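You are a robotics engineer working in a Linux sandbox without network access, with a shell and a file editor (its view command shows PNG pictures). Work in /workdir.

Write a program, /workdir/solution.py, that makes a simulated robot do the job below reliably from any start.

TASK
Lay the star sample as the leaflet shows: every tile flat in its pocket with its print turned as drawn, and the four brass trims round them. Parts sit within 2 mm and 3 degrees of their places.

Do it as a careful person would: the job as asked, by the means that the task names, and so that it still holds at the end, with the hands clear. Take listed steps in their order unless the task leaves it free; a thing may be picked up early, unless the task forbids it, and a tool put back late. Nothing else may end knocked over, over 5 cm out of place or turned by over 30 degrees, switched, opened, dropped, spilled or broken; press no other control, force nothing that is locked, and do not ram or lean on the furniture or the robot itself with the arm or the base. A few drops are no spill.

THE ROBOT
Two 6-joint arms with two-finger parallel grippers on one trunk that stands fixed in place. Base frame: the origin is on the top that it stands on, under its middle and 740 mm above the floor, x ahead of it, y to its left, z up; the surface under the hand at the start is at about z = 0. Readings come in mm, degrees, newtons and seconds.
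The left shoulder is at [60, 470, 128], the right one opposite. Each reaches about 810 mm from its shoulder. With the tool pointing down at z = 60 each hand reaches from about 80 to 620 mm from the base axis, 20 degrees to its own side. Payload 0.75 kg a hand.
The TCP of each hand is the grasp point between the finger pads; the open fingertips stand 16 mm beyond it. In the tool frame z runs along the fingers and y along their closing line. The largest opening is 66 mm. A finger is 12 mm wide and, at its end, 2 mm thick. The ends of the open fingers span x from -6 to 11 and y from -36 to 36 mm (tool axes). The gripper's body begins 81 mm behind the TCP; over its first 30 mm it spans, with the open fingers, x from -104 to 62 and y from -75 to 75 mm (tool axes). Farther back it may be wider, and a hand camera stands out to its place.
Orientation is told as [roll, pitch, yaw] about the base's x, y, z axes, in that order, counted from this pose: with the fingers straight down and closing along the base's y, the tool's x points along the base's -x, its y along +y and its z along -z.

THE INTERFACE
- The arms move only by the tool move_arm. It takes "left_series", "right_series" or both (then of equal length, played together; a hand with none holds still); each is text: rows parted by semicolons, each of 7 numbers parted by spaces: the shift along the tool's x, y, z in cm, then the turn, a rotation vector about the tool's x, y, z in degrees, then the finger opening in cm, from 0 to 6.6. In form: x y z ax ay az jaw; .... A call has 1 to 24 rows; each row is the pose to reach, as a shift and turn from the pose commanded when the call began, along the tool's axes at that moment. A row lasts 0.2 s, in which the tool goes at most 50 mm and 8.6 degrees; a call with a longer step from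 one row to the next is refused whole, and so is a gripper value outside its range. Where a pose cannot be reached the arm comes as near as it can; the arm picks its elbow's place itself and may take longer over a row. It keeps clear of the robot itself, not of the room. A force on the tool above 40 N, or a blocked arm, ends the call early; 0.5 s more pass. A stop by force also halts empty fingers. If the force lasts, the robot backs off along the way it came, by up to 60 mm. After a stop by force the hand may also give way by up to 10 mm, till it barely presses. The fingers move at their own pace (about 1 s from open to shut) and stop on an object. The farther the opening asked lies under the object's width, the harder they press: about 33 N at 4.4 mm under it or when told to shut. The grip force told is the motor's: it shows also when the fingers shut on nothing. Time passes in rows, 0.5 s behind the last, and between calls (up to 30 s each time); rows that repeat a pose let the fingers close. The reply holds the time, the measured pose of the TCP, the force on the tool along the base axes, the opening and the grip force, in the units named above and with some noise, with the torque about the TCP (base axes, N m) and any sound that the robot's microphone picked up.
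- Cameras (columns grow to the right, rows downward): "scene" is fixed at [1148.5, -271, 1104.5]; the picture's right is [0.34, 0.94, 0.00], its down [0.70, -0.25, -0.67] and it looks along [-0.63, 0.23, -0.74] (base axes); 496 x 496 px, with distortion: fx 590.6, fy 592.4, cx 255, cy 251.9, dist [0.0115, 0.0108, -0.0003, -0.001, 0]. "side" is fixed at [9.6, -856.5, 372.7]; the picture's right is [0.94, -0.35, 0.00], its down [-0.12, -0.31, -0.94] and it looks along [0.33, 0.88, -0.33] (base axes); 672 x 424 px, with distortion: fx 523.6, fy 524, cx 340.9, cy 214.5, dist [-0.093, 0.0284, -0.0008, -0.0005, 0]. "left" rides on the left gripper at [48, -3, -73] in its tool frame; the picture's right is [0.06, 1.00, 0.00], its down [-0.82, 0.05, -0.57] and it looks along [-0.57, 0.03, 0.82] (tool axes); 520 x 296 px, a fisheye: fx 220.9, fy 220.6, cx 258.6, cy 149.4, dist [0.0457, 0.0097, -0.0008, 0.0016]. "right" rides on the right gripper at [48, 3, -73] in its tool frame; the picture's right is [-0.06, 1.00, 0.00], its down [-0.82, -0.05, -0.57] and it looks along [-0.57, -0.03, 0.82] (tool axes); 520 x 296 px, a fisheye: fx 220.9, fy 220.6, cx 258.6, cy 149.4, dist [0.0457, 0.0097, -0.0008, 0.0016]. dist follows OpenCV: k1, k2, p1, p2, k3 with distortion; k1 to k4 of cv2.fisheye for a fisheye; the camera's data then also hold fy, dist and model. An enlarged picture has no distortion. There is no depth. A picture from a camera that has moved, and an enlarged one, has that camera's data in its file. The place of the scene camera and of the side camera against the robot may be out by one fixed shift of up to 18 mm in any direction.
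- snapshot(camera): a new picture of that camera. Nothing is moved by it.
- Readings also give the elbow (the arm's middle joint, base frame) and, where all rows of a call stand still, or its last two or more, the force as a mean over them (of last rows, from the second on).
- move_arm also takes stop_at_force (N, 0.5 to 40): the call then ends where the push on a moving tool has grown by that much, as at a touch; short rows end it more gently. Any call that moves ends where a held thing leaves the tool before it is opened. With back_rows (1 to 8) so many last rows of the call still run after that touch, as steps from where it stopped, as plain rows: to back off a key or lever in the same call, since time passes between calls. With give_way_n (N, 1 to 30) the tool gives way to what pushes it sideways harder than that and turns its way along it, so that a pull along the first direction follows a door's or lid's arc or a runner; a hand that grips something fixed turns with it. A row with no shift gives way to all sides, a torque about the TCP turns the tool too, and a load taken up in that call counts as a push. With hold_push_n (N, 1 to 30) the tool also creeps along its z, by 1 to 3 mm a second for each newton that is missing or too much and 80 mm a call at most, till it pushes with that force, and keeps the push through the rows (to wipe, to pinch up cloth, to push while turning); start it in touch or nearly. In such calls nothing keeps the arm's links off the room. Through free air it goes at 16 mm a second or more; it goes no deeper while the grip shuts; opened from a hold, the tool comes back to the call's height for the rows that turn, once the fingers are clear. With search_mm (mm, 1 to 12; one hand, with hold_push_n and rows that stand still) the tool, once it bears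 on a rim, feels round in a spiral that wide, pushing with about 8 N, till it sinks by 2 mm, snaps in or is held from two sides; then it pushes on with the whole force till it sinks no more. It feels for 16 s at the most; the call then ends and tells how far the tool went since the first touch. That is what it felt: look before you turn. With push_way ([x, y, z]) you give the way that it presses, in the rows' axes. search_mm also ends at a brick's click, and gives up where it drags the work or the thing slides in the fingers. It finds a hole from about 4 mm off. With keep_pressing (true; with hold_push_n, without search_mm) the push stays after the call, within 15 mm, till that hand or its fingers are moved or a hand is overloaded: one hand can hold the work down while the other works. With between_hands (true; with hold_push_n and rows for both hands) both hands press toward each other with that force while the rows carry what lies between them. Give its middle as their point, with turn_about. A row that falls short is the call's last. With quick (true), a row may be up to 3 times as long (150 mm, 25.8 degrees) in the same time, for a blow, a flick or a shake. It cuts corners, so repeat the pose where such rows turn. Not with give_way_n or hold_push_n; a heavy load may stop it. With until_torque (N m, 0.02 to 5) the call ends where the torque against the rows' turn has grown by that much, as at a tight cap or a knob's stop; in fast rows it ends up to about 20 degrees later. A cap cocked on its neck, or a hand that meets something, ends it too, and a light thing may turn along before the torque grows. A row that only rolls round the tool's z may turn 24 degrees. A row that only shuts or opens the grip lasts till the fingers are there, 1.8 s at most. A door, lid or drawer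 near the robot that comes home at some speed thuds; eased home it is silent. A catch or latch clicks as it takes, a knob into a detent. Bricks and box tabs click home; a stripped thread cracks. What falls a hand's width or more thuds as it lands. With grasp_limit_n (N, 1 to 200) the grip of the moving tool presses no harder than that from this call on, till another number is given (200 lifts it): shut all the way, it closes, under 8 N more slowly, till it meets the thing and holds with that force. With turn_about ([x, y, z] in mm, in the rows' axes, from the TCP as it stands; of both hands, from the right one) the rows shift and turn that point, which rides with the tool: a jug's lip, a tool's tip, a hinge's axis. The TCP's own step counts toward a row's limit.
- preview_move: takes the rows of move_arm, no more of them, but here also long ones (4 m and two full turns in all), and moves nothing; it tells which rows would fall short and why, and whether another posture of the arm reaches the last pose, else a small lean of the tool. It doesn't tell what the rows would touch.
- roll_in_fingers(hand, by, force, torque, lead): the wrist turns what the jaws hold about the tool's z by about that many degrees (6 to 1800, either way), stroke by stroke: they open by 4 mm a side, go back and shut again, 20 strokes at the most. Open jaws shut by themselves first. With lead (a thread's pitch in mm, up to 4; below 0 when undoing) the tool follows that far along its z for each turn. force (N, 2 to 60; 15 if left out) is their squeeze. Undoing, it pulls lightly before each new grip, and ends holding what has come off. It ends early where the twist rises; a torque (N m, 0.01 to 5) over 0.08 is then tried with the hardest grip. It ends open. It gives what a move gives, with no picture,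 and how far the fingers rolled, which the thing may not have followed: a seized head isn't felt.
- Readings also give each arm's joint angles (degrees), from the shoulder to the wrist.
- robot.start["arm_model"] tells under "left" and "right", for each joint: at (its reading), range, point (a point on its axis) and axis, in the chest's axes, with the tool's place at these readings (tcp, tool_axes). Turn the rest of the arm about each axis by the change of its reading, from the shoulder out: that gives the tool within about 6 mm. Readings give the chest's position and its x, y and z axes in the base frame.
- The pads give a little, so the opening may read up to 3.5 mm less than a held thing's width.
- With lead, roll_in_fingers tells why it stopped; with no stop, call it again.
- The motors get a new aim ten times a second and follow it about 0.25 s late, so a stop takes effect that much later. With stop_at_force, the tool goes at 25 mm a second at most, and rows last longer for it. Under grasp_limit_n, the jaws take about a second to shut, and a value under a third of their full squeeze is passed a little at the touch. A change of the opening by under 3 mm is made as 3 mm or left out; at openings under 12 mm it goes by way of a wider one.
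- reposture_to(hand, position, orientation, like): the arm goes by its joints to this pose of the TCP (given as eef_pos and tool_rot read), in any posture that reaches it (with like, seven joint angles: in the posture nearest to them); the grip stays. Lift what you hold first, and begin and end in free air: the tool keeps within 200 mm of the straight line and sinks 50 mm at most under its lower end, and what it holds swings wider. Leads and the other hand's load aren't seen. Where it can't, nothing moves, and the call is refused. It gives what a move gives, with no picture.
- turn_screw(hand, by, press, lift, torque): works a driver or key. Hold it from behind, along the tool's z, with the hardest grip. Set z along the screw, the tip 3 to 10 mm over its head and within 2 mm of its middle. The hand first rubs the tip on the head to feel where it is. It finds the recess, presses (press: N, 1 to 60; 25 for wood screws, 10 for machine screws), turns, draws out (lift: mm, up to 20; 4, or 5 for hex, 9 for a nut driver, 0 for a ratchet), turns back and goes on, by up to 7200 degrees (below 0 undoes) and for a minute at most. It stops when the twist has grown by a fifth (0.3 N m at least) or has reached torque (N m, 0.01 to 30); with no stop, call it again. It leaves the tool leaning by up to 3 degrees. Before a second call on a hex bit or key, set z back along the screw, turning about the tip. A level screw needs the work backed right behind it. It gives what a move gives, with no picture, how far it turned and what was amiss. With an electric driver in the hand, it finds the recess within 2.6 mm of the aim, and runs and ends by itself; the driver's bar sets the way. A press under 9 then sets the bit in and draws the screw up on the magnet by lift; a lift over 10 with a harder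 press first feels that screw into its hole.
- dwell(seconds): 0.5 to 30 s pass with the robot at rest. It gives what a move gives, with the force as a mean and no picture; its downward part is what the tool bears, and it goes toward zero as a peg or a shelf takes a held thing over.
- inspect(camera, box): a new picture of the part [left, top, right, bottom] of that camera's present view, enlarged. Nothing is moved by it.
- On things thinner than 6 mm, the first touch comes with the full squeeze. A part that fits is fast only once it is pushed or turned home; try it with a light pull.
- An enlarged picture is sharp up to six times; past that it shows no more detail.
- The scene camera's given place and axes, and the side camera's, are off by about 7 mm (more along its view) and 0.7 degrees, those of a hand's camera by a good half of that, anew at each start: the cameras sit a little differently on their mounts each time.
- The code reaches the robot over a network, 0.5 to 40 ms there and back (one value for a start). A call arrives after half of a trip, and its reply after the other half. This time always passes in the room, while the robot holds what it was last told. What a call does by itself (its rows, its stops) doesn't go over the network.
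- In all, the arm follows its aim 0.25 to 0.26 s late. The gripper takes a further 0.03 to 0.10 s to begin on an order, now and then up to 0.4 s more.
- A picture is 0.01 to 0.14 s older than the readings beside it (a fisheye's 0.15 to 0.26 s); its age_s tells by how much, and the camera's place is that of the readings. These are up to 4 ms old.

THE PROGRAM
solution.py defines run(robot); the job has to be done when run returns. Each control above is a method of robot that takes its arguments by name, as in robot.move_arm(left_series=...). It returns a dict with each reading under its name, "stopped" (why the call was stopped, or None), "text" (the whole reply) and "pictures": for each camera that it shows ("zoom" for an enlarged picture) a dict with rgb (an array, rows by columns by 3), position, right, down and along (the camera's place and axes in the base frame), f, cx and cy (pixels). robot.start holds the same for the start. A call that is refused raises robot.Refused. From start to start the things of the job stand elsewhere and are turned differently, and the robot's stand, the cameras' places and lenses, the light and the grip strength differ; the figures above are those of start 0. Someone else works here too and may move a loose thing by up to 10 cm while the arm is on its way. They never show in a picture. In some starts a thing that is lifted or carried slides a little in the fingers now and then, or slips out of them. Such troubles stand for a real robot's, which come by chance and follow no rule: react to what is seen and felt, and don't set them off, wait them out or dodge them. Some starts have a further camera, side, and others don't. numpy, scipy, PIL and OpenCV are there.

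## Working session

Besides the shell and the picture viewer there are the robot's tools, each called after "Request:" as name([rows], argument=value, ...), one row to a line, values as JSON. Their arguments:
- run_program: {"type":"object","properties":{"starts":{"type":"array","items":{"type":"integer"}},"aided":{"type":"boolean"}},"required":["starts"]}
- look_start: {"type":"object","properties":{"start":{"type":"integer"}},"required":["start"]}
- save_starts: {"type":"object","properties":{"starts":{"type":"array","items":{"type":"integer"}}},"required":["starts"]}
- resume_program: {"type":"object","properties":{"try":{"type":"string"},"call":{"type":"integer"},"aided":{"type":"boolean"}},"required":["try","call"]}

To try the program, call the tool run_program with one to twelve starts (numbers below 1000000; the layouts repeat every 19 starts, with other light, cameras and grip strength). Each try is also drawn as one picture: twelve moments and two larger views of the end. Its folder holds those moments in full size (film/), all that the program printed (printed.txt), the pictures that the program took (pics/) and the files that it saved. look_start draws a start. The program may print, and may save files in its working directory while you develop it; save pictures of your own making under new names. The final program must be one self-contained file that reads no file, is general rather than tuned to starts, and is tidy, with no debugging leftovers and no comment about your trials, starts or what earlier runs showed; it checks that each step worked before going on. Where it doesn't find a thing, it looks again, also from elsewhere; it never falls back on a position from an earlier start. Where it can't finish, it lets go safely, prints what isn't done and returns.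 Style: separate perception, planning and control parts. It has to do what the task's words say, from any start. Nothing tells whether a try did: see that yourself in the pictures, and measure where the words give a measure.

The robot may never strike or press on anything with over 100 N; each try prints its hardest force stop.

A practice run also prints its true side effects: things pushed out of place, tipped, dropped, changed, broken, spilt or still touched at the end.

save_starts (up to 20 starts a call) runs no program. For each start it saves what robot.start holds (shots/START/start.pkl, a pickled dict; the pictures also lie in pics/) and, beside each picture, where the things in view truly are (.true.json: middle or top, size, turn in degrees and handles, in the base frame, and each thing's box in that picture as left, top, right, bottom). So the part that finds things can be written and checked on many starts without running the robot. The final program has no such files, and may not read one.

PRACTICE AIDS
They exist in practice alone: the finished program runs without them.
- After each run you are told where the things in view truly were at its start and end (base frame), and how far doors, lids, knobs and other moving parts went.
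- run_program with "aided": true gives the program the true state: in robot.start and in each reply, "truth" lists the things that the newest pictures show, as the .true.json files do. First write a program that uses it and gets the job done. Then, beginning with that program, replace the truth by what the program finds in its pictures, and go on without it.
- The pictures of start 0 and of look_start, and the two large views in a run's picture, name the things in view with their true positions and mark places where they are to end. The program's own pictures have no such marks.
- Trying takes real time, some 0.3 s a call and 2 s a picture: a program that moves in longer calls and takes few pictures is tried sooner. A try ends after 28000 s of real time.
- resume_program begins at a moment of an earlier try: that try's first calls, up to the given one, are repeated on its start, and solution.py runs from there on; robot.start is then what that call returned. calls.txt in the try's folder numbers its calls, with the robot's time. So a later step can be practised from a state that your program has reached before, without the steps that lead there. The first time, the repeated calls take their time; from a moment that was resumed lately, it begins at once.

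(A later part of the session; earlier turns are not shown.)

```bash
cd /workdir; cat src/a_common.py src/b_shapes.py src/c_fit.py
```

```text
"""Lay the star sample: sixteen tiles into the setting grid, then the four brass trims round them.

The arms are soft and their readings are degrees off, so every grasp and every setting-down is steered
by the hand's own camera: edge models of the grid, the parts and the fingers are fitted to each picture.
Lengths are in mm, angles in degrees; a pose is a 4 x 4 matrix, a twist a shift and a rotation vector.
"""
import copy
import itertools

import cv2
import numpy as np
from scipy.optimize import least_squares, linear_sum_assignment
from scipy.spatial.transform import Rotation

# ======================================================================================================
# Geometry
# ======================================================================================================

TOOL_DOWN, UP = np.diag([-1.0, 1.0, -1.0]), np.array([0.0, 0.0, 1.0])


def pose(position=(0, 0, 0), turn=(0, 0, 0)):
    """The pose with this position and this rotation vector."""
    result = np.eye(4)
    result[:3, :3] = cv2.Rodrigues(np.radians(np.asarray(turn, float)))[0]
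    result[:3, 3] = position
    return result


def frame(position, axes):
    """The pose with this position whose axes are the given columns."""
    result = np.eye(4)
    result[:3, :3] = Rotation.from_matrix(axes).as_matrix()
    result[:3, 3] = position
    return result


def tool_pose(position, yaw=0.0, lean=0.0):
    """A tool that points down, turned by yaw and leaning about its closing line."""
    return pose(position, (0, 0, yaw)) @ frame((0, 0, 0), TOOL_DOWN) @ pose(turn=(0, lean, 0))


def inverse(a):
    return np.linalg.inv(a)


def carry(a, points):
    return np.asarray(points, float) @ a[:3, :3].T + a[:3, 3]


def twist_between(a, b):
    """The twist, in the outer axes and about a's origin, that takes a to b."""
    turn = Rotation.from_matrix(b[:3, :3] @ a[:3, :3].T).as_rotvec()
    return np.r_[b[:3, 3] - a[:3, 3], np.degrees(turn)]


def twisted(a, twist):
    result = pose(turn=twist[3:]) @ a
    result[:3, 3] = a[:3, 3] + twist[:3]
    return result


def raised(a, height):
    return pose((0, 0, height)) @ a


def backed(tool, distance):
    """The tool drawn back from what it grips, at right angles to its closing line."""
    return pose(heading(tool)[:, 2] * distance) @ tool


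def yaw_of(a):
    return np.degrees(np.arctan2(a[1, 0], a[0, 0]))


def bearing(a):
    """Which way a's y axis points, seen from above."""
    return np.degrees(np.arctan2(a[1, 1], a[0, 1]))


def heading(a):
    """The axes whose y is a's y and whose z points up as far as it can."""
    x = unit(np.cross(a[:3, 1], UP))
    return np.transpose([x, a[:3, 1], np.cross(x, a[:3, 1])])


def aligned(a, direction):
    """The pose a, turned by the least angle that lays one of its axes along the direction."""
    along = direction @ a[:3, :3]
    axis = a[:3, np.abs(along).argmax()] * np.sign(along[np.abs(along).argmax()])
    turn = np.cross(axis, direction)
    return twisted(a, np.r_[0, 0, 0, unit(turn) * np.degrees(np.arcsin(np.linalg.norm(turn)))])


def spread_of(shift, turn, axes=np.eye(3)):
    """The covariance of a pose with these standard deviations along and about the given axes."""
    both = np.kron(np.eye(2), axes)
    return both @ np.diag(np.r_[np.broadcast_to(shift, 3), np.broadcast_to(turn, 3)] ** 2.0) @ both.T


def tilt_of(a):
    """The angle between the vertical and the nearest of a's axes."""
    return np.degrees(np.arccos(min(np.abs(a[2, :3]).max(), 1)))


def wrapped(angle, period=360.0):
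    return (angle + period / 2) % period - period / 2


def unit(vectors):
    vectors = np.asarray(vectors, float)
    return vectors / (np.linalg.norm(vectors, axis=-1, keepdims=True) + 1e-12)


# ======================================================================================================
# What the things look like
# ======================================================================================================

TILE_SIDE, TILE_HEIGHT, TILE_FACE, TILE_CHAMFER = 50.0, 12.0, 24.9, 0.7
TRIM_LENGTH, TRIM_WIDTH, TRIM_HEIGHT, TRIM_RADIUS = 238.0, 12.0, 18.0, 113.5
BOARD_TOP = 12.0
PITCH, FLOOR, RIB_TOP, RIM_TOP, RIM_INNER, RIM_OUTER = 53.0, 14.0, 17.9, 20.0, 120.0, 130.0
FINGERTIP, FULL_OPENING = np.array([2.7, 0.0, 16.0]), 66.0


class Shape:
    """Sample points on a thing's edges, the spots that tell its faces' colours, and its corners.

    An edge shows where exactly one of its two faces is turned to the camera; an edge with a single
    face shows whenever that face does. Its paint says what lies on its inner side. A shiny face that is
    seen at a sine under grazing only mirrors what lies round it, and counts as hidden.
    """

    def __init__(self, corners=(), grazing=0.0):
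        self.corners, self.grazing = np.array(corners, float).reshape(-1, 3), grazing
        self.point, self.along, self.inward, self.first, self.second = (np.zeros((0, 3)) for _ in range(5))
        self.paint, self.edge = np.zeros(0, "U8"), np.zeros(0, int)
        self.spots = {}

    @property
    def square(self):
        """Which points lie on edges that run along an axis."""
        return np.abs(self.along).max(1) > 0.9

    def add_edge(self, start, end, inside, paint, first, second=(0, 0, 0), step=3.0, margin=2.0):
        start, end = np.array(start, float), np.array(end, float)
        length, along = np.linalg.norm(end - start), unit(end - start)
        count = max(2, int((length - 2 * margin) / step) + 1)
        points = start + np.linspace(margin, length - margin, count)[:, None] * along
        inward = inside - start - along * np.dot(inside - start, along)
        self.point = np.vstack([self.point, points])
        for name, value in (("along", along), ("inward", unit(inward)), ("first", first), ("second", second)):
            setattr(self, name, np.vstack([getattr(self, name), np.tile(value, (count, 1))]))
        self.paint = np.append(self.paint, [paint] * count)
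        self.edge = np.append(self.edge, [len(self.edge)] * count)

    def add_top(self, outline, paint, **spacing):
        """The edges round a level, convex patch of one colour."""
        outline = np.array(outline, float)
        for start, end in zip(outline, np.roll(outline, -1, 0)):
            self.add_edge(start, end, outline.mean(0), paint, (0, 0, 1), **spacing)
        self.spots[paint] = np.vstack([outline.mean(0) + k * (outline - outline.mean(0)) for k in (0.15, 0.3, 0.45)])

    def add_bar(self, start, end, paint, **spacing):
        """The long edges of a convex bar, given by the outlines of its two ends."""
        start, end = np.array(start, float), np.array(end, float)
        middle = (start.mean(0) + end.mean(0)) / 2
        normals = unit(np.cross(np.roll(start, -1, 0) - start, end - start))
        normals *= np.sign(((start - middle) * normals).sum(1))[:, None]
        for k in range(len(start)):
            self.add_edge(start[k], end[k], middle, paint, normals[k - 1], normals[k], **spacing)


def tile_shape(kind):
    """A tile about the middle of its underside; the light half has its right angle at (+x, +y).

    The print runs down over a small chamfer, so its outline lies a little under the top.
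    """
    a, b, h, low = TILE_SIDE / 2, TILE_FACE, TILE_HEIGHT, TILE_HEIGHT - TILE_CHAMFER
    shape = Shape(list(itertools.product((-a, a), (-a, a), (0, h))))
    if kind == "corner":
        shape.add_top([(b, b, low), (-b, b, low), (-b, -b, low), (b, -b, low)], "light")
        shape.spots["light"] = np.array([(x * r, y * r, h) for x in (-1, 1) for y in (-1, 1) for r in (13, 16, 19)])
    else:
        shape.add_top([(b, b, low), (-b, b, low), (b, -b, low)], "light", margin=4.0)
        shape.add_top([(-b, -b, low), (b, -b, low), (-b, b, low)], "navy", margin=4.0)
        shape.point[np.abs(shape.point[:, :2].sum(1)) < 0.1, 2] = h
    return shape


def trim_shape():
    """A trim about the middle of its underside: it runs along x and has its long side at +y.

    Its chamfers show now as brass and now as a gleam, so its edges are taken to run along their middles.
    """
    def end_outline(inset):
        a, w, low, high = TRIM_LENGTH / 2 - inset, TRIM_WIDTH / 2 - inset, inset, TRIM_HEIGHT - inset
        return np.array([(a, w, low), (a, w, high), (a - 2 * w, -w, high), (a - 2 * w, -w, low)])
    shape, end = Shape(np.vstack([end_outline(0), end_outline(0) * (-1, 1, 1)]), grazing=0.2), end_outline(0.25)
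    shape.add_bar(end, end * (-1, 1, 1), "brass", step=4.0)
    for sign in (1, -1):
        outline, mitre = end * (sign, 1, 1), unit((sign, -1, 0))
        inside = np.array([sign * (TRIM_LENGTH / 2 - 1.5 * TRIM_WIDTH), 0, TRIM_HEIGHT / 2])
        for k, beside in enumerate([(0, 1, 0), (0, 0, 1), (0, -1, 0), (0, 0, -1)]):
            shape.add_edge(outline[k], outline[(k + 1) % 4], inside, "brass", mitre, beside, step=2.0)
    return shape


def grid_shape():
    """The setting grid about the middle of its underside: green ribs between the pockets and a green rim."""
    shape = Shape()
    rib = [(-1.0, FLOOR), (0.0, RIB_TOP), (1.0, FLOOR)]
    rim = [(RIM_INNER, FLOOR), (RIM_INNER, 18.0), (RIM_INNER + 2, RIM_TOP), (RIM_OUTER, RIM_TOP), (RIM_OUTER, FLOOR)]
    for order in ([0, 1, 2], [1, 0, 2]):
        for line, cell in itertools.product(range(-2, 3), range(-2, 2)):
            ends = [np.array([(line * PITCH + u, v * PITCH, z) for u, z in rib])[:, order] for v in (cell, cell + 1)]
            shape.add_bar(*ends, "rib", step=5.0, margin=7.0)
        for sign in (1, -1):
            ends = [np.array([(sign * u, v, z) for u, z in rim])[:, order] for v in (-112, 112)]
            shape.add_bar(*ends, "rim", step=5.0)
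    return shape


def finger_points(opening, sign, points):
    """Points on one finger, given from the middle of its inner end, in the tool's axes."""
    return FINGERTIP + (np.array(points, float) + (0, opening / 2, 0)) * (1, sign, 1)


def finger_shape(opening):
    """The outline of both fingers' ends as the hand's camera sees them."""
    shape = Shape()
    for sign in (1, -1):
        near, far, far_up, back, back_up, inside = finger_points(
            opening, sign, [(5, 0, 0), (-5, 0, 0), (-19, 3.8, -40), (5, 1.6, 0), (13.1, 19.2, -40), (0, 5, -20)])
        shape.add_edge(near, far, inside, "dark", (0, 0, -1), step=0.7, margin=1.5)
        shape.add_edge(far, far_up, inside, "dark", (0, 0, -1), step=2.0, margin=3.0)
        shape.add_edge(back, back_up, inside, "dark", (0, 0, -1), step=2.0)
    return shape


def finger_corners(opening):
    """The corners of a convex solid round each finger."""
    solid = [(5, 0, 0), (-5, 0, 0), (5, 2, 0), (-5, 2, 0), (-32, 7, -76), (-32, 30, -76), (18, 7, -62), (18, 30, -62)]
    return [finger_points(opening, sign, solid) for sign in (1, -1)]


SHAPES = {"centre": tile_shape("centre"), "point": tile_shape("point"), "corner": tile_shape("corner"),
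          "trim": trim_shape(), "grid": grid_shape()}


class Thing:
    """A thing of some kind, where it is believed to be, and the covariance (spread) of that pose.

    A rough trim has only been seen as a yellow bar: which way round it lies is not known yet.
    """

    def __init__(self, kind, place, shape=None, rough=False):
        self.kind, self.pose, self.shape, self.rough = kind, place, shape or SHAPES[kind], rough
        self.spread = spread_of(6.0, 6.0)

    def carried(self, a):
        """A copy of this thing, moved by a."""
        other, both = copy.copy(self), np.kron(np.eye(2), a[:3, :3])
        other.pose, other.spread = a @ self.pose, both @ self.spread @ both.T
        return other

    def learn(self, place, spread):
        """Merge in a measured pose; returns whether it agreed with the belief, which else gives way."""
        gap = twist_between(self.pose, place)
        agrees = gap @ np.linalg.solve(self.spread + spread, gap) < 30
        if not agrees:
            self.spread = self.spread + spread_of(3.0, 3.0)
        gain = self.spread @ np.linalg.inv(self.spread + spread)
        self.pose, self.spread = twisted(self.pose, gain @ gap), self.spread - gain @ self.spread
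        return agrees

    @property
    def position(self):
        return self.pose[:3, 3]

    @property
    def corners(self):
        return carry(self.pose, self.shape.corners)

    @property
    def middle(self):
        return carry(self.pose, (self.shape.corners.min(0) + self.shape.corners.max(0)) / 2)

    @property
    def top(self):
        return self.corners[:, 2].max()

    @property
    def bottom(self):
        return self.corners[:, 2].min()

    def distance(self, points):
        """How far the nearest of the points is from the box round this thing."""
        local, corners = carry(inverse(self.pose), points), self.shape.corners
        return np.linalg.norm(local - np.clip(local, corners.min(0), corners.max(0)), axis=1).min()


# ======================================================================================================
# Perception: fitting edge models to a picture
# ======================================================================================================

BURNT_OUT = 640.0


class View:
    """One picture of a hand's camera, with where the tool is believed to have been."""

    def __init__(self, picture, mount, tool, opening, white=(1.0, 1.0, 1.0)):
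        self.rgb = cv2.GaussianBlur(picture["rgb"].astype(np.float32), (0, 0), 0.7) / np.float32(white)
        self.focus, self.middle = picture["f"], np.array([picture["cx"], picture["cy"]], float)
        self.size = np.array(self.rgb.shape[1::-1])
        self.mount, self.tool, self.opening = mount, tool, opening
        self.riders, self.landmarks = finger_corners(opening), {}

    @property
    def camera(self):
        return self.tool @ self.mount

    def in_camera(self, points):
        camera = self.camera
        return (points - camera[:3, 3]) @ camera[:3, :3]

    def project(self, points):
        local = self.in_camera(points)
        return local[..., :2] / np.maximum(local[..., 2:], 1.0) * self.focus + self.middle

    def sample(self, pixels, image=None):
        pixels = pixels.astype(np.float32)
        return cv2.remap(self.rgb if image is None else image, pixels[..., 0], pixels[..., 1], cv2.INTER_LINEAR,
                         borderMode=cv2.BORDER_REPLICATE)

    def cover(self, things, margin=4):
        """Per pixel, the height of the highest thing that shows there; what rides on the tool is above all."""
        cover = np.zeros(self.rgb.shape[:2], np.float32)
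        solids = [(corners[:, 2].max(), corners) for corners in (thing.corners for thing in things) if len(corners)]
        solids += [(1e4, carry(self.tool, corners)) for corners in self.riders]
        for height, corners in sorted(solids, key=lambda solid: solid[0]):
            corners = self.before_camera(corners)
            if len(corners) > 2:
                outline = cv2.convexHull(self.project(corners).round().astype(np.int32))
                cv2.fillConvexPoly(cover, outline, float(height))
        return cv2.dilate(cover, np.ones((2 * margin + 1,) * 2, np.uint8))

    def before_camera(self, corners, nearest=8.0):
        """The corners of that part of a convex solid which lies before the camera."""
        depth = self.in_camera(corners)[:, 2] - nearest
        cuts = [corners[i] + (corners[j] - corners[i]) * depth[i] / (depth[i] - depth[j])
                for i in np.flatnonzero(depth > 0) for j in np.flatnonzero(depth <= 0)]
        return np.vstack([corners[depth > 0], *cuts])

    def shows(self, points, cover, height):
        """Which of the points are in the picture and not behind anything higher than height."""
        pixels = self.project(points)
        inside = (self.in_camera(points)[..., 2] > 15) & ((pixels > 4) & (pixels < self.size - 5)).all(-1)
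        column, row = np.moveaxis(np.clip(pixels, 0, self.size - 1).astype(int), -1, 0)
        return inside & (cover[row, column] <= height)

    def colours(self, points, cover, height):
        """The colours of those points that show."""
        points = points[self.shows(points, cover, height)]
        return self.sample(self.project(points)[None])[0] if len(points) else np.zeros((0, 3))


def greenness(colours):
    return colours[..., 1] - colours[..., 0]


def yellowness(colours):
    return np.log((colours[..., 1] + 6) / (colours[..., 2] + 6))


def without_glare(colours):
    """Very bright colours, less the white that glare has added."""
    return np.maximum(colours - np.maximum(colours[..., 1:2] - 170, 0), 0)


def colour_change(difference):
    """The size of a difference of colours, where a change of brightness alone, as by shading, counts little."""
    return np.linalg.norm(difference - 0.7 * difference.mean(-1, keepdims=True), axis=-1)


def edge_signals(colours, paint, face_colour):
    """Along each search line: a signal that rises into the paint, and how well each spot matches it."""
    level = colours.mean((1, 2))[:, None] + 12
    if paint in ("rib", "rim"):
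        signal = 2 * greenness(colours) / level
        return signal, np.clip((2 * colours[..., 1] - 2 * colours[..., ::2].max(2)) / level / 0.2, 0.05, 1)
    if paint == "dark":
        signal = -(colours.mean(2) + 2 * np.ptp(colours, axis=2)) / level
        return signal, np.ones_like(signal)
    if paint == "brass":
        signal = yellowness(without_glare(colours))
        return signal, np.clip((signal - 0.45) / 0.3, 0.05, 1)
    signal = -1.6 * colour_change(np.log((colours + 8) / (face_colour + 8)))
    return signal, 1 / (1 + (signal / 0.25) ** 2)


class Edges:
    """Where the edges of one thing were found in a picture, searching reach pixels to either side.

    The points of one edge err alike, so together they weigh only as much as two.
    """

    def __init__(self, view, thing, cover, reach, paints=None):
        shape, turn = thing.shape, thing.pose[:3, :3]
        height = thing.top + 2.5 if len(shape.corners) else 1.0
        use = self.to_expect(view, thing, cover, height, reach) & np.isin(shape.paint, paints or shape.paint)
        points, paint = carry(thing.pose, shape.point[use]), shape.paint[use]
        pixels = view.project(points)
        along = view.project(points + shape.along[use] @ turn.T) - pixels
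        across, extent = unit(along)[:, ::-1] * (-1, 1), np.linalg.norm(along, axis=1)
        across *= np.sign(((view.project(points + shape.inward[use] @ turn.T) - pixels) * across).sum(1))[:, None]
        offset, strength = np.zeros(len(points)), np.zeros(len(points))
        for name in set(paint):
            rows = paint == name
            colour = face_colour(view, thing, name, cover, height) if name in shape.spots else 0.0
            if colour is not None:
                offset[rows], strength[rows] = self.search(view, pixels[rows], across[rows], name, colour, reach)
        found = strength > 0.03
        self.expected, self.extent = len(points), extent[found] * len(points) / max(extent.sum(), 1e-9)
        self.index = np.flatnonzero(use)[found]
        self.weight = 2 / np.maximum(np.bincount(shape.edge[use], minlength=1)[shape.edge[self.index]], 4)
        self.across, self.pixels = across[found], (pixels + offset[:, None] * across)[found]
        self.thing, self.view = thing, view

    @staticmethod
    def to_expect(view, thing, cover, height, reach):
        """Which edge points should show.

        Brass has no edge against brass or under glare. A side in bright light is as white as the print, so a
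        wide search would take its foot for its top.
        """
        shape, points = thing.shape, carry(thing.pose, thing.shape.point)
        sight = unit(view.camera[:3, 3] - points) @ thing.pose[:3, :3]
        use = ((shape.first * sight).sum(1) > shape.grazing) != ((shape.second * sight).sum(1) > shape.grazing)
        if thing.kind == "trim":
            inside = view.project(carry(thing.pose, shape.point + 3 * shape.inward))
            use, height = use & (view.sample(inside[None])[0].sum(1) < BURNT_OUT), np.maximum(points[:, 2] - 1, 0)
        if thing.kind == "point" and reach > 5:
            use &= (shape.paint != "light") | ((shape.inward * sight).sum(1) > 0) | ~shape.square
        return use & view.shows(points, cover, height)

    @staticmethod
    def search(view, pixels, across, paint, colour, reach):
        step = 0.5 if reach < 8 else 1.0
        span = np.arange(-reach - 3, reach + 3.01, step)
        lines = pixels[:, None] + span[:, None] * across[:, None]
        colours = np.mean([view.sample(lines + k * across[:, None, ::-1] * (-1, 1)) for k in (-3, -1, 1, 3)], 0)
        signal, match = edge_signals(colours, paint, colour)
        one = int(1 / step)
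        rise = (np.roll(signal, -one, 1) - np.roll(signal, one, 1)) / 2
        score = np.minimum(rise, 0.1 + rise / 4) * np.roll(match, -2 * one, 1) / (1 + 0.5 * (span / reach) ** 2)
        score[:, np.abs(span) > reach] = -1
        rows, best = np.arange(len(pixels)), score.argmax(1)
        strength = score[rows, best]
        change = colour_change(np.roll(colours, -one, 1) - np.roll(colours, one, 1))
        for _ in range(one):
            best = best + np.argmax([change[rows, best + k] for k in (-1, 0, 1)], 0) - 1
        before, peak, after = (change[rows, best + k] for k in (-1, 0, 1))
        fraction = np.clip((before - after) / np.minimum(before - 2 * peak + after, -1e-9) / 2, -1, 1)
        return span[best] + step * fraction, strength

    def errors(self):
        """The edges' distances from the model in pixels, and how these change as the points move."""
        view = self.view
        points = carry(self.thing.pose, self.thing.shape.point[self.index])
        local = view.in_camera(points)
        slope = np.c_[self.across, -(self.across * local[:, :2]).sum(1) / local[:, 2]] * view.focus / local[:, 2:]
        return ((view.project(points) - self.pixels) * self.across).sum(1), slope @ view.camera[:3, :3].T, points

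    def in_place(self, tolerance=1.2):
        """The indices of the shape's points whose edges were found where the model has them."""
        return self.index[np.abs(self.errors()[0]) < tolerance]

    def count(self, tolerance=1.2):
        """How many edge points were found where the model has them; those that show small count less."""
        return self.extent[np.abs(self.errors()[0]) < tolerance].sum()

    def share(self, tolerance=1.2):
        return self.count(tolerance) / max(self.expected, 8)


def face_colour(view, thing, paint, cover, height):
    colours = view.colours(carry(thing.pose, thing.shape.spots[paint]), cover, height)
    return np.median(colours, 0) if len(colours) else None


def narrowing(reach):
    """Search widths in pixels, from reach down to the finest."""
    return np.geomspace(max(reach, 3.0), 2.0, int(np.log(max(reach, 3.0) / 2) / 0.45) + 2)


def fit(view, things, reaches, tool=None, free=None, others=(), paints=None):
    """Move the view's tool and the free things till the things' edges match the picture.

    tool is the spread within which the tool may move (None: it is fixed), and free maps a thing to such
    a spread. others only hide things. Returns each thing's Edges, with the spread that is left to it.
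    """
    free = free or {}
    priors = [(view.tool, spread_of(1e-3, 1e-3) if tool is None else tool), *((t.pose, free[t]) for t in free)]
    priors = [(expected, np.linalg.inv(spread)) for expected, spread in priors]
    slot = {thing: 6 * (k + 1) for k, thing in enumerate(free)}
    for reach in reaches:
        found, cover = {}, view.cover([*things, *others])
        for thing in things:
            rest = [each for each in (*things, *others) if each is not thing]
            found[thing] = Edges(view, thing, view.cover(rest, 2) if thing.kind == "trim" else cover, reach, paints)
        for scale in np.array([0.6, 0.3, 0.15, 0.15]) * reach:
            size = 6 * len(priors)
            matrix, pull = np.zeros((size, size)), np.zeros(size)
            for k, (now, (expected, spring)) in enumerate(zip([view.tool, *(t.pose for t in free)], priors)):
                matrix[6 * k:6 * k + 6, 6 * k:6 * k + 6] = spring
                pull[6 * k:6 * k + 6] = spring @ twist_between(now, expected)
            for thing, edges in found.items():
                error, slope, points = edges.errors()
                rows = np.zeros((len(error), size))
                rows[:, :6] = -np.c_[slope, np.radians(np.cross(points - view.tool[:3, 3], slope))]
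                if thing in slot:
                    rows[:, slot[thing]:slot[thing] + 6] = np.c_[slope, np.radians(np.cross(points - thing.position, slope))]
                weight = edges.weight / (1 + (error / max(scale, 0.5)) ** 2) ** 2 / max(scale, 1.0) ** 2
                matrix += rows.T @ (rows * weight[:, None])
                pull -= rows.T @ (weight * error)
            step = np.linalg.solve(matrix, pull)
            view.tool = twisted(view.tool, step[:6])
            for thing, k in slot.items():
                thing.pose = twisted(thing.pose, step[k:k + 6])
                found[thing].spread = np.linalg.inv(matrix[k:k + 6, k:k + 6])
    return found
```

```bash
cd /workdir; cat src/d_find.py
```

```text
# ======================================================================================================
# Perception: finding things in a picture
# ======================================================================================================

class Plan:
    """A picture redrawn as the plan of one level: rows run along the base's x, columns along its y."""

    def __init__(self, view, level, middle, half, step, others=()):
        self.step = step
        ticks = np.arange(-half, half + step / 2, step)
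        self.points = np.stack(np.meshgrid(middle[0] + ticks, middle[1] + ticks, [level], indexing="ij"), -1)[:, :, 0]
        self.rgb = view.sample(view.project(self.points))
        self.seen = view.shows(self.points, view.cover(others), level + 2.5)

    def stencil(self, half, yaw):
        """The coordinates, in axes turned by yaw, of the cells of a square patch."""
        ticks = np.arange(-int(half / self.step), int(half / self.step) + 1) * self.step
        x, y = np.meshgrid(ticks, ticks, indexing="ij")
        c, s = np.cos(np.radians(yaw)), np.sin(np.radians(yaw))
        return c * x + s * y, c * y - s * x

    def summed(self, values, kernel):
        return cv2.filter2D((values * self.seen).astype(np.float32), -1, kernel.astype(np.float32),
                            borderType=cv2.BORDER_CONSTANT)

    def peaks(self, score, least, apart):
        """The cells where score is at least least and the highest within apart, the best first."""
        size = 2 * int(apart / self.step) + 1
        cells = np.argwhere((score >= least) & (score == cv2.dilate(score, np.ones((size, size), np.uint8))))
        return sorted(map(tuple, cells), key=lambda cell: -score[cell])


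def grid_guess(view, middle=(300.0, 0.0)):
    """The rough pose of the grid's green rim in a picture from high above, or None."""
    plan = Plan(view, RIM_TOP, middle, 300.0, 3.0)
    green = (plan.rgb[..., 1] - plan.rgb[..., ::2].max(2)) / (plan.rgb.mean(2) + 12) > 0.1
    yaws, scores = np.arange(-44.0, 45.0, 2.0), []
    for yaw in yaws:
        x, y = plan.stencil(200.0, yaw)
        ring = np.exp(-0.5 * ((np.maximum(abs(x), abs(y)) - (RIM_INNER + RIM_OUTER) / 2) / 9.0) ** 2)
        scores.append(plan.summed(green, ring / ring.sum()))
    turn, row, column = np.unravel_index(np.argmax(scores), np.shape(scores))
    if scores[turn][row, column] < 0.12:
        return None
    return pose((*plan.points[row, column, :2], 0.0), (0, 0, yaws[turn]))


def locate_grid(view, places, parts):
    """The pose of the grid, with these parts at these places in it, or None; the view's tool is fitted to it."""
    guess = grid_guess(view)
    if guess is None:
        return None
    believed, grid = view.tool, Thing("grid", guess)
    others = [Thing(part.kind, guess @ place) for part, place in zip(parts, places)]
    fit(view, [grid], (20, 14, 10, 6), tool=spread_of(30, 5), others=others, paints=["rim"])
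    if fit(view, [grid], (5, 3, 2), tool=spread_of(30, 5), others=others)[grid].share() < 0.5:
        return None
    place = believed @ inverse(view.tool) @ guess
    place = pose((*place[:2, 3], 0), (0, 0, yaw_of(place)))
    view.tool = place @ inverse(guess) @ view.tool
    return place


def fit_fingers(views):
    """How the camera's mount has to be corrected for the fingers to show where they do, or None."""
    view = copy.copy(views[-1])
    view.tool, view.riders, view.rgb = np.eye(4), [], np.mean([each.rgb for each in views], 0)
    found = []
    for depth in (0.0, -8.0, 8.0):
        fingers = Thing("fingers", pose(depth * view.mount[:3, 2]), finger_shape(view.opening))
        found.append(fit(view, [fingers], narrowing(35), free={fingers: spread_of(14.0, 0.85)})[fingers])
    best = max(found, key=Edges.share)
    return inverse(best.thing.pose) if best.share() > 0.75 else None


def colour_votes(rgb):
    """For navy, light (white or pale blue) and yellow: per cell, +1 where it has that colour and -1 where not."""
    blue, green = -yellowness(rgb), np.log((rgb[..., 1] + 6) / (rgb[..., 0] + 6))
    navy = np.clip((blue - 0.14) / 0.04, -1, 1)
    light = np.minimum(-navy, np.clip(np.minimum(blue + 0.1, 0.16 - green) / 0.03, -1, 1))
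    return navy, light, np.clip((-0.45 - blue) / 0.1, -1, 1)


def tile_guesses(plan):
    """Rough tiles, wherever the plan shows a tile's print."""
    navy, light, yellow = colour_votes(plan.rgb)
    labels, scores = [], []
    for yaw in np.arange(0.0, 360.0, 7.5):
        x, y = plan.stencil(36.0, yaw)
        face = np.maximum(abs(x), abs(y)) < 23.5
        bright, dark = face & (x + y > 2), face & (x + y < -2)
        dark_score = plan.summed(navy, dark / dark.sum())
        for kind, votes in (("point", light), ("centre", yellow)):
            bright_score = plan.summed(votes, bright / bright.sum())
            labels.append((kind, yaw))
            scores.append(np.minimum(bright_score, dark_score) / 2 + (bright_score + dark_score) / 4)
        if yaw < 90:
            reach = np.maximum(abs(x), abs(y)) + 2.6 * np.minimum(abs(x), abs(y))
            star, ground = reach < 16, face & (reach > 25)
            star_score, ground_score = plan.summed(navy, star / star.sum()), plan.summed(light, ground / ground.sum())
            labels.append(("corner", yaw))
            scores.append(np.minimum(star_score + 0.2, ground_score) / 2 + (star_score + ground_score) / 4)
    best, guesses = np.argmax(scores, 0), []
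    for cell in plan.peaks(np.max(scores, 0), 0.55, 24.0):
        kind, yaw = labels[best[cell]]
        tile = Thing(kind, pose(plan.points[cell] - (0, 0, TILE_HEIGHT), (0, 0, yaw)))
        if all(np.linalg.norm(tile.position - other.position) > 35 for other in guesses):
            guesses.append(tile)
    return guesses


def refine_loose(view, thing, others, reaches, shift, turn):
    """Fit a thing that lies about where it is believed to; returns its Edges. A trim's roll does not show."""
    spread = spread_of(shift, (0.3 if thing.kind == "trim" else turn, turn, turn), thing.pose[:3, :3])
    return fit(view, [thing], reaches, free={thing: spread}, others=others)[thing]


def pixels_per_mm(view, point):
    return view.focus / max(view.in_camera(np.asarray(point, float))[2], 40.0)


def shows_print(view, tile):
    """Whether the two halves of a tile differ in colour as they should, as far as they show."""
    if "navy" not in tile.shape.spots:
        return True
    cover = view.cover([])
    light, navy = (face_colour(view, tile, paint, cover, 1.0) for paint in ("light", "navy"))
    if light is None or navy is None:
        return True
    contrast = yellowness(light) - yellowness(navy)
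    return contrast > 0.6 if tile.kind == "centre" else 0 < contrast < 0.9


def is_same(a, b):
    """Whether two sightings can be of one tile that has not moved."""
    turn = wrapped(yaw_of(a.pose) - yaw_of(b.pose), 90.0 if a.kind == "corner" else 360.0)
    return a.kind == b.kind and np.linalg.norm((a.position - b.position)[:2]) < 22 and abs(turn) < 15


def find_tiles(view, middle, half, laid=()):
    """The tiles that a picture shows round middle, apart from the laid ones."""
    tiles = []
    for tile in tile_guesses(Plan(view, FLOOR + TILE_HEIGHT, middle, half, 2.0)):
        if not any(is_same(tile, part) for part in laid):
            scale = pixels_per_mm(view, tile.position)
            edges = refine_loose(view, tile, [], [max(2.5, scale * reach) for reach in (5, 4, 2.5, 1.5, 1)], 12.0, 6.0)
            found = edges.in_place()
            sides = np.bincount(tile.shape.edge[found[tile.shape.square[found]]])
            if edges.share() > 0.6 and (sides > 6).sum() >= 3:
                tiles.append(tile)
    return tiles


def misfit(view, part, place, others):
    """How far a part's upper corners show from those of its place, along and across it; inf if it does not show."""
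    reaches = narrowing(4 * pixels_per_mm(view, part.position))
    if refine_loose(view, part, others, reaches, 3.0, 4.0).share(1.6) < 0.6 or not shows_print(view, part):
        return np.full(2, np.inf)
    upper, camera = part.shape.corners[part.shape.corners[:, 2] > 0], carry(inverse(place), view.camera[:3, 3])
    rays = carry(inverse(place) @ part.pose, upper) - camera
    return np.abs(camera + rays * (upper - camera)[:, 2:] / rays[:, 2:] - upper).max(0)[:2]


def bar_guesses(view, middle, half, known=()):
    """The rough poses of the long yellow bars that a picture shows round middle, apart from the known things."""
    plan = Plan(view, BOARD_TOP + TRIM_HEIGHT / 2, middle, half, 3.0)
    votes, guesses = colour_votes(plan.rgb)[2], []
    votes[~view.shows(plan.points, view.cover(known, margin=2), 1.0)] = 0
    yaws = np.arange(-90.0, 90.0, 1.5)
    bars = [(abs(x) < TRIM_LENGTH / 2) * np.exp(-0.5 * (y / 3.0) ** 2)
            for x, y in (plan.stencil(TRIM_LENGTH / 2, yaw) for yaw in yaws)]
    while len(guesses) < 4:
        scores = np.array([plan.summed(votes, bar / bar.sum()) for bar in bars])
        turn, row, column = np.unravel_index(scores.argmax(), scores.shape)
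        if scores[turn, row, column] < 0.35:
            break
        guesses.append(pose(plan.points[row, column], (0, 0, yaws[turn])))
        local = np.abs(carry(inverse(guesses[-1]), plan.points))
        votes[(local[..., 0] < TRIM_LENGTH / 2 + 20) & (local[..., 1] < 17) & (votes > 0)] = -0.2
    return guesses


def outline_score(view, trim, others):
    """How much brass a trim's outline takes in beside the other trims, less all else that it takes in; in pixels."""
    inside = (view.cover([trim], margin=0) > 0) & (view.cover(others, margin=1) == 0)
    return colour_votes(view.rgb[inside])[2].sum()


def shows_ends(edges, others):
    """Whether each end of a trim was found in place, or else meets another trim."""
    trim, found = edges.thing, edges.in_place()
    ends = trim.shape.point[found[np.abs(trim.shape.along[found, 0]) < 0.9], 0]
    mitres = {sign: carry(trim.pose, [(sign * TRIM_RADIUS, 0, TRIM_HEIGHT / 2)]) for sign in (1, -1)}
    return all((sign * ends > 0).sum() > 2 or any(other.distance(mitre) < 3 for other in others)
               for sign, mitre in mitres.items())


def identify_trim(view, guess, others=(), may_lean=False):
    """The trim that best explains a yellow bar, or None.

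    It stands either way round or lies on its side; in the grid it may also lean, with one edge up on a rib.
    """
    camera, fits = view.camera[:3, 3], []
    reaches = [max(2.5, pixels_per_mm(view, guess[:3, 3]) * reach) for reach in (10, 7, 4, 2.5, 1.5, 1)]
    ways = [(0, 90), (0, -90), *itertools.product((0, 180), (0, 23, -23) if may_lean else (0,))]
    for (flip, roll), level in itertools.product(ways, (8.0, 21.0, 35.0)):
        middle = camera + (guess[:3, 3] - camera) * (level - camera[2]) / (guess[2, 3] - camera[2])
        place = pose(middle, (0, 0, yaw_of(guess) + flip)) @ pose(turn=(roll, 0, 0)) @ pose((0, 0, -TRIM_HEIGHT / 2))
        edges = refine_loose(view, Thing("trim", place), others, reaches, 12.0, 3.0)
        fits.append((outline_score(view, edges.thing, others) * (3 + edges.share()), edges))
    identify_trim.fits = fits
    edges = max(fits, key=lambda each: each[0])[1]
    edges.thing.spread = edges.spread
    return edges.thing if edges.share(1.6) > 0.55 and shows_ends(edges, others) else None
```

```bash
cd /workdir; cat src/e_kin.py src/f_plan.py
```

```text
# ======================================================================================================
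# Planning: the arms' kinematics
# ======================================================================================================

class Chain:
    """Where an arm's six joints put its tool, and back."""

    JOINTS = [0, 1, 3, 4, 5, 6]

    def __init__(self, start, side):
        model, chest = start["arm_model"][side], np.array(start["chest position"], float)
        self.rest, self.range, axes, points = (np.array(model[key], float)[self.JOINTS]
                                               for key in ("at", "range", "axis", "point"))
        self.axes, self.points = unit(axes), points + chest
        self.tool = frame(model["tcp"] + chest, np.array(model["tool_axes"]).T)

    def forward(self, joints):
        """The tool's pose, and its twist for a degree of each joint."""
        link, axes, points = np.eye(4), [], []
        for axis, point, angle in zip(self.axes, self.points, joints - self.rest):
            axes.append(link[:3, :3] @ axis)
            points.append(carry(link, point))
            turn = pose(turn=axis * angle)
            turn[:3, 3] = point - turn[:3, :3] @ point
            link = link @ turn
        tool = link @ self.tool
        return tool, np.vstack([np.radians(np.cross(axes, tool[:3, 3] - np.array(points))).T, np.transpose(axes)])

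    def place(self, joints):
        return self.forward(joints)[0]

    def solve(self, target, joints):
        """The joint angles near these that reach target, or None."""
        joints = np.array(joints, float)
        for _ in range(40):
            tool, slope = self.forward(joints)
            miss = twist_between(tool, target)
            if np.abs(miss).max() < 1e-3:
                return joints
            step = np.linalg.solve(slope.T @ slope + 1e-4 * np.eye(6), slope.T @ miss)
            joints += step * min(1.0, 20 / np.abs(step).max())
        return None

    def reach(self, target, offsets):
        """The joint readings, with the elbow up and within their ranges, that reach target, or None."""
        joints = np.array([0.0, 20.0, 80.0, 0.0, 80.0, 0.0])
        now, aim = self.place(joints)[:2, 3] - self.points[0, :2], target[:2, 3] - self.points[0, :2]
        joints[0] = wrapped(np.degrees(np.arctan2(*aim[::-1]) - np.arctan2(*now[::-1]))) * np.sign(self.axes[0, 2])
        tool, slope = self.forward(joints)
        joints[5] = wrapped(yaw_of(target) - yaw_of(tool)) * np.sign(slope[5, 5])
        joints = self.solve(target, joints)
        if joints is None:
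            return None
        joints = wrapped(joints - offsets)
        return joints if ((joints > self.range[:, 0]) & (joints < self.range[:, 1])).all() else None

    def span(self, joints):
        """How far out from the shoulder the tool is."""
        return np.linalg.norm(self.place(joints)[:2, 3] - self.points[0, :2])

    def drawn_in(self, target, joints):
        """The joint angles near these that reach target, drawn toward the shoulder as far as need be; or None."""
        inward = np.r_[unit(self.points[0, :2] - target[:2, 3]), 0]
        for distance in np.arange(0.0, 120.0, 4.0):
            found = self.solve(pose(distance * inward) @ target, joints)
            if found is not None and found[2] > 20 and np.abs(found - joints).max() < 90:
                return found
        return None

    def line(self, start, end, pace):
        """The joint angles, at most pace mm apart, along a straight way that begins and ends gently.

        The tool turns about the vertical and changes its lean evenly, so what it holds level stays level.
        """
        a, b = self.place(start), self.place(end)
        spin = self.forward((start + end) / 2)[1][5] @ (end - start)
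        spin += wrapped(bearing(b) - bearing(a) - spin)
        shift, tip = b[:3, 3] - a[:3, 3], twist_between(a, pose(turn=-spin * UP) @ b)[3:]
        turn = max(abs(spin) + np.linalg.norm(tip), np.abs(end - start)[[0, 5]].sum())
        count = int(max(np.linalg.norm(shift) / pace, turn / 7.0)) + 1
        speeds = np.r_[0.5, np.ones(count - 1), 0.4, 0.1] if count > 1 else np.ones(1)
        path = []
        for share in np.cumsum(speeds[:-1]) / speeds.sum():
            tool = twisted(twisted(a, share * np.r_[shift, tip]), np.r_[0, 0, 0, share * spin * UP])
            path.append(self.drawn_in(tool, start + share * (end - start)))
        return [*path, end]


def joint_offsets(sightings, grid):
    """The grid's pose and each arm's joint offsets that best explain the sightings.

    A sighting is an arm, its joint readings and its tool's pose against the grid as its camera saw it.
    """
    arms = list(dict.fromkeys(arm for arm, _, _ in sightings))

    def unpack(values):
        return pose((*values[:2], 0), (0, 0, values[2])), dict(zip(arms, values[3:].reshape(-1, 6)))

    def errors(values):
        place, offsets = unpack(values)
        misses = [twist_between(arm.chain.place(joints + offsets[arm]), place @ tool) / (1, 1, 1, 0.25, 0.25, 0.25)
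                  for arm, joints, tool in sightings]
        return np.concatenate([*misses, values[3:] / 2.0])

    start = np.r_[grid[:2, 3], yaw_of(grid), np.zeros(6 * len(arms))]
    return unpack(least_squares(errors, start, loss="soft_l1", f_scale=2.0).x)


# ======================================================================================================
# Planning: what goes where, with which hand and which grasp
# ======================================================================================================

TILE_TOP = FLOOR + TILE_HEIGHT
TRAVEL_HEIGHT, MEETING_HEIGHT = 60.0, 72.0
LEANS = (0, 10, -10, 18, -18, 26, -26, 33, -33)
HAND_BODY = np.array(list(itertools.product((-104, 62), (-75, 75), (-81, -111))), float)
CAMERA_PLACE = np.array([48.0, 0.0, -73.0])


class Slot:
    """The place of one part in the grid's axes, the leaflet's step that fills it, and what lies there."""

    def __init__(self, step, kind, place):
        self.step, self.kind, self.pose, self.part = step, kind, place, None

    def __str__(self):
        return f"the {self.kind} {'' if self.kind == 'trim' else 'tile '}of step {self.step} at " \
               f"({self.pose[0, 3]:.0f}, {self.pose[1, 3]:.0f}) mm from the grid's middle"

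    def places(self):
        """The poses in which a part is right here: a corner tile's star looks the same four ways round."""
        return [self.pose @ pose(turn=(0, 0, yaw)) for yaw in ((0, 90, 180, 270) if self.kind == "corner" else (0,))]


def leaflet():
    """The leaflet's steps 2 to 6; the star is one quarter, repeated four times round the middle."""
    near, far = PITCH / 2, 3 * PITCH / 2
    quarter = [("centre", near, near, 180), ("point", far, near, -90), ("point", near, far, 90),
               ("corner", far, far, 0), ("trim", 0, TRIM_RADIUS, 0)]
    slots = []
    for turn, (kind, x, y, yaw) in itertools.product((0, 90, 180, 270), quarter):
        place = pose(turn=(0, 0, turn)) @ pose((x, y, FLOOR), (0, 0, yaw))
        point_step = 3 if abs(place[0, 3]) > abs(place[1, 3]) else 4
        slots.append(Slot({"centre": 2, "point": point_step, "corner": 5, "trim": 6}[kind], kind, place))
    return sorted(slots, key=lambda slot: slot.step)


def fingertip_height(tool, opening=0.0):
    """The height of the lowest corner of the fingers' ends."""
    return carry(tool, [FINGERTIP + (x, y * opening / 2, 0) for x in (-5, 5) for y in (-1, 1)])[:, 2].min()


def at_height(tool, height):
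    return raised(tool, height - fingertip_height(tool))


def at_least(tool, height):
    return at_height(tool, max(height, fingertip_height(tool)))


def face_towards(part, direction=UP):
    """The middle of the face round a part's x axis that looks most that way, in the part's axes; z points out."""
    corners = part.shape.corners
    turn = max((pose(turn=(roll, 0, 0)) for roll in (0, 90, 180, 270)), key=lambda a: direction @ (part.pose @ a)[:3, 2])
    return pose((corners.min(0) + corners.max(0) + turn[:3, 2] * np.ptp(corners, axis=0)) / 2) @ turn


def is_near(a, b):
    """Whether a part at one pose is nearly in the other."""
    return (np.abs(twist_between(a, b)) < (8, 8, 12, 20, 20, 14)).all()


def hand_of(arm):
    """An arm's fingers as a thing that hides what is behind it."""
    return Thing("hand", arm.tool, Shape(np.vstack(finger_corners(arm.width))))


def on_its_side(part):
    return abs(part.pose[2, 1]) > abs(part.pose[2, 2])


class Grasp:
    """A way to take a part from one face.

    yaw and lean turn the hand against that face and shift moves it along; the fingertips reach depth below
    the face and stand off by gap while open.
    """

    def __init__(self, part, yaw, lean, shift=0.0, direction=UP):
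        self.part, self.yaw, self.lean, self.shift, self.face = part, yaw, lean, shift, face_towards(part, direction)
        self.breadth, self.thickness = (np.ptp(part.shape.corners, axis=0) @ np.abs(self.face[:3, :3]))[1:]
        self.depth = self.full_depth = 1.5 + self.thickness / 3
        self.gap = 7.0

    @property
    def opening(self):
        return self.breadth + 2 * self.gap

    def tool_at(self, place):
        """The tool's pose when the part has this pose."""
        tool = tool_pose((self.shift, 0, 0), self.yaw, self.lean) @ pose(-FINGERTIP)
        return place @ self.face @ at_height(tool, -self.depth)

    def tool_over(self, spot):
        """The tool's pose when the part rests on a level spot with the gripped face up."""
        return self.tool_at(raised(spot, self.thickness) @ inverse(self.face))

    @property
    def tool(self):
        return self.tool_at(self.part.pose)

    @property
    def end_view(self):
        """The pose, turned as for the grasp, that has that end of a trim close before the camera which is on its side."""
        face, tool = self.part.pose @ self.face, self.tool
        end = carry(face, (np.sign(face[:3, 0] @ tool[:3, 0]) * (TRIM_LENGTH - TRIM_WIDTH) / 2, 0, 0))
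        return pose(end - carry(tool, (20, 0, 50))) @ tool

    def room(self, obstacles):
        """The least distance from the obstacles at which the fingers come down and close."""
        spots = [(x * (5 + 0.3 * up), y * (2 + 0.45 * up), -up) for x in (-1, 0, 1) for y in (0, 1) for up in (0, 7, 16)]
        openings = (self.opening, self.breadth + 1)
        points = carry(self.tool, np.vstack([finger_points(o, sign, spots) for o in openings for sign in (1, -1)]))
        return min([thing.distance(points) for thing in obstacles if thing is not self.part], default=np.inf)

    def make_room(self, obstacles):
        """Open the fingers less, or grip less deep, where neighbours are close; returns what that costs."""
        near = [thing for thing in obstacles if thing.distance([self.tool[:3, 3]]) < 60]
        choices = []
        for self.depth, self.gap in itertools.product((self.full_depth, 4.0), (7.0, 5.0, 3.5, 2.5)):
            room = min(self.room(near), self.gap / 2)
            cost = 20 / room ** 2 + 2 * (self.full_depth - self.depth) if room > 0.5 else np.inf
            choices.append((cost, self.depth, self.gap))
        cost, self.depth, self.gap = min(choices)
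        return cost


def strain(arm, tool):
    """What it costs to work at a pose: a straight elbow or wrist, a wound-up wrist, a flat view, the leaflet near.

    A pose at which something has gone wrong before costs more, so that the next try is made another way.
    """
    joints = arm.chain.reach(at_least(tool, TRAVEL_HEIGHT + 5), arm.offsets)
    if joints is None or joints[2] < 30 or joints[4] < 22 or abs(joints[5]) > 167:
        return np.inf
    sight, body = unit(tool[:3, :3] @ (FINGERTIP - CAMERA_PLACE)), carry(tool, HAND_BODY)
    excess = [(abs(joints[2] - 100) - 35) / 8, (42 - joints[4]) / 5, (abs(joints[5]) - 120) / 40,
              (np.degrees(np.arccos(-sight[2])) - 28) / 8, ((body[:, 0] - body[:, 2] / 2).max() - 470) / 15]
    failed = sum((np.abs(twist_between(tool, each)) < (20, 20, 60, 8, 8, 25)).all() for each in arm.troubles)
    return (np.maximum(excess, 0) ** 2).sum() + 3 * failed


def stretch(arm, *places):
    """A quick measure of how hard it is for an arm to reach these places."""
    return sum((np.linalg.norm(place[:2, 3] - arm.chain.points[0, :2]) / 560) ** 12 for place in places)


def cheapest(choices):
    """The rest of the choice that begins with the least cost, or None if none can be done."""
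    cost, *choice = min(choices, key=lambda choice: choice[0], default=[np.inf])
    return choice if cost < np.inf else None


def overhead(arms, place, height=240.0, yaws=(90, -90), towards=None, slants=(0, 14, -14)):
    """The easiest (arm, pose), the first arm for choice, to look down on a place, straight if it can be; or None.

    With the usual yaws the place's x runs across the picture. The view opens to the side of towards, if it can.
    """
    choices = []
    for (order, arm), yaw, lean, slant in itertools.product(enumerate(arms), yaws, (10, 18, 2, -8), slants):
        camera = tool_pose(place[:3, 3], yaw_of(place) + yaw, slant) @ pose((0, 0, place[2, 3] - height), (0, lean, 0))
        tool = camera @ pose(-CAMERA_PLACE)
        away = towards is not None and tool[:2, 0] @ (towards - place[:3, 3])[:2] > 0
        cost = strain(arm, tool) + stretch(arm, place) + abs(lean - 10) / 6 + abs(slant) / 2 + 4 * away + order
        choices.append((cost, arm, tool))
    return cheapest(choices)


def best_press(arms, place):
    """The easiest (arm, pose) to set the fingertips on a place, or None."""
    tools = [(lean, tool_pose(place[:3, 3], yaw_of(place) + yaw, lean) @ pose(-FINGERTIP))
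             for yaw in (0, 90, 180, 270) for lean in LEANS]
    return cheapest((strain(arm, tool) + (lean / 12) ** 2, arm, tool) for arm in arms for lean, tool in tools)


def pairings(arms, parts, slots, grid, first=None):
    """The parts and slots of one kind as (part, slot) for the next step, matched so that all stay within easy reach.

    The part first, if there is one, gets a slot of that step and heads the list.
    """
    costs = np.array([[min(stretch(arm, part.pose, grid @ slot.pose) for arm in arms) for slot in slots]
                      for part in parts]).reshape(len(parts), len(slots))
    due, urgent = np.array([slot.step == slots[0].step for slot in slots]), np.array([part is first for part in parts])
    pairs = [(parts[i], slots[j]) for i, j in zip(*linear_sum_assignment(costs - 1e4 * np.outer(1 + urgent, due)))
             if due[j]]
    return sorted(pairs, key=lambda pair: (pair[0] is not first, stretch(arms[0], pair[0].pose)))


def best_grasp(arms, part, places, obstacles):
    """The easiest (arm, grasp, index of a place) to bring a part to one of these poses, or None."""
    choices, is_trim = [], part.kind == "trim"
    ways = itertools.product((0, 180), (0, 25, -25, 45, -45)) if is_trim else [(yaw, 0) for yaw in (0, 90, 180, 270)]
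    for (yaw, shift), lean in itertools.product(ways, LEANS):
        grasp = Grasp(part, yaw, lean, shift)
        cost = grasp.make_room(obstacles) + (lean / 12) ** 2 + (shift / 15) ** 2
        for arm in arms:
            if stretch(arm, part.pose) < 25 and cost < min([choice[0] for choice in choices], default=np.inf):
                taking = cost + strain(arm, grasp.tool) + (strain(arm, grasp.end_view) / 2 if is_trim else 0)
                choices += [(taking + strain(arm, grasp.tool_at(place)), arm, grasp, k)
                            for k, place in enumerate(places) if taking < np.inf]
    return cheapest(choices)


def leads_on(arms, kind, spot, places):
    """Whether a part that is put down at a spot can be brought from there to one of these poses."""
    return best_grasp(arms, Thing(kind, spot), places, []) is not None


def best_handover(arms, trim, middle, spots, obstacles):
    """The easiest way to stand a lying trim up: (giver, its grasp, the trim's meeting pose, taker, its grasp, spot).

    The hands meet near middle, each tilted halfway to its own side, and hold the trim side by side. A trim that
    has toppled off its board has its top turned away from the middle, so that face is the one to come up.
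    """
    givings, top = [], (0, np.sign(trim.position[1] - middle[1]), 0) @ trim.pose[:3, :3]
    for (giver, taker), yaw, lean, shift in itertools.product((arms, arms[::-1]), (0, 180), LEANS[:5], (18, -18)):
        first, direction = Grasp(trim, yaw, lean, shift), unit(UP + (0, taker.outward, 0))
        taking = first.make_room(obstacles) + strain(giver, first.tool) + strain(giver, first.end_view) / 2
        for turn, ahead in itertools.product((0, 180), (0, 40)) if taking < np.inf else ():
            face = pose((middle[0] + ahead, middle[1], MEETING_HEIGHT), (45 * taker.outward, 0, 0))
            meeting = face @ pose(turn=turn * UP) @ inverse(first.face)
            cost = taking + (lean / 10) ** 2 + strain(giver, first.tool_at(meeting))
            givings.append((cost + 15 * (direction @ meeting[:3, :3] @ top < 0), giver, first, meeting, taker, direction))
    choices = []
    for giving, giver, first, meeting, taker, direction in sorted(givings, key=lambda each: each[0])[:6]:
        for yaw, lean in itertools.product((0, 180), LEANS[:5]):
            second = Grasp(Thing("trim", meeting), yaw, lean, -first.shift, direction)
            cost = giving + (lean / 10) ** 2 + strain(taker, second.tool)
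            choices += [(cost + strain(taker, second.tool_over(spot)), giver, first, meeting, taker, second, spot)
                        for spot in spots if cost < np.inf]
    return cheapest(choices)
```

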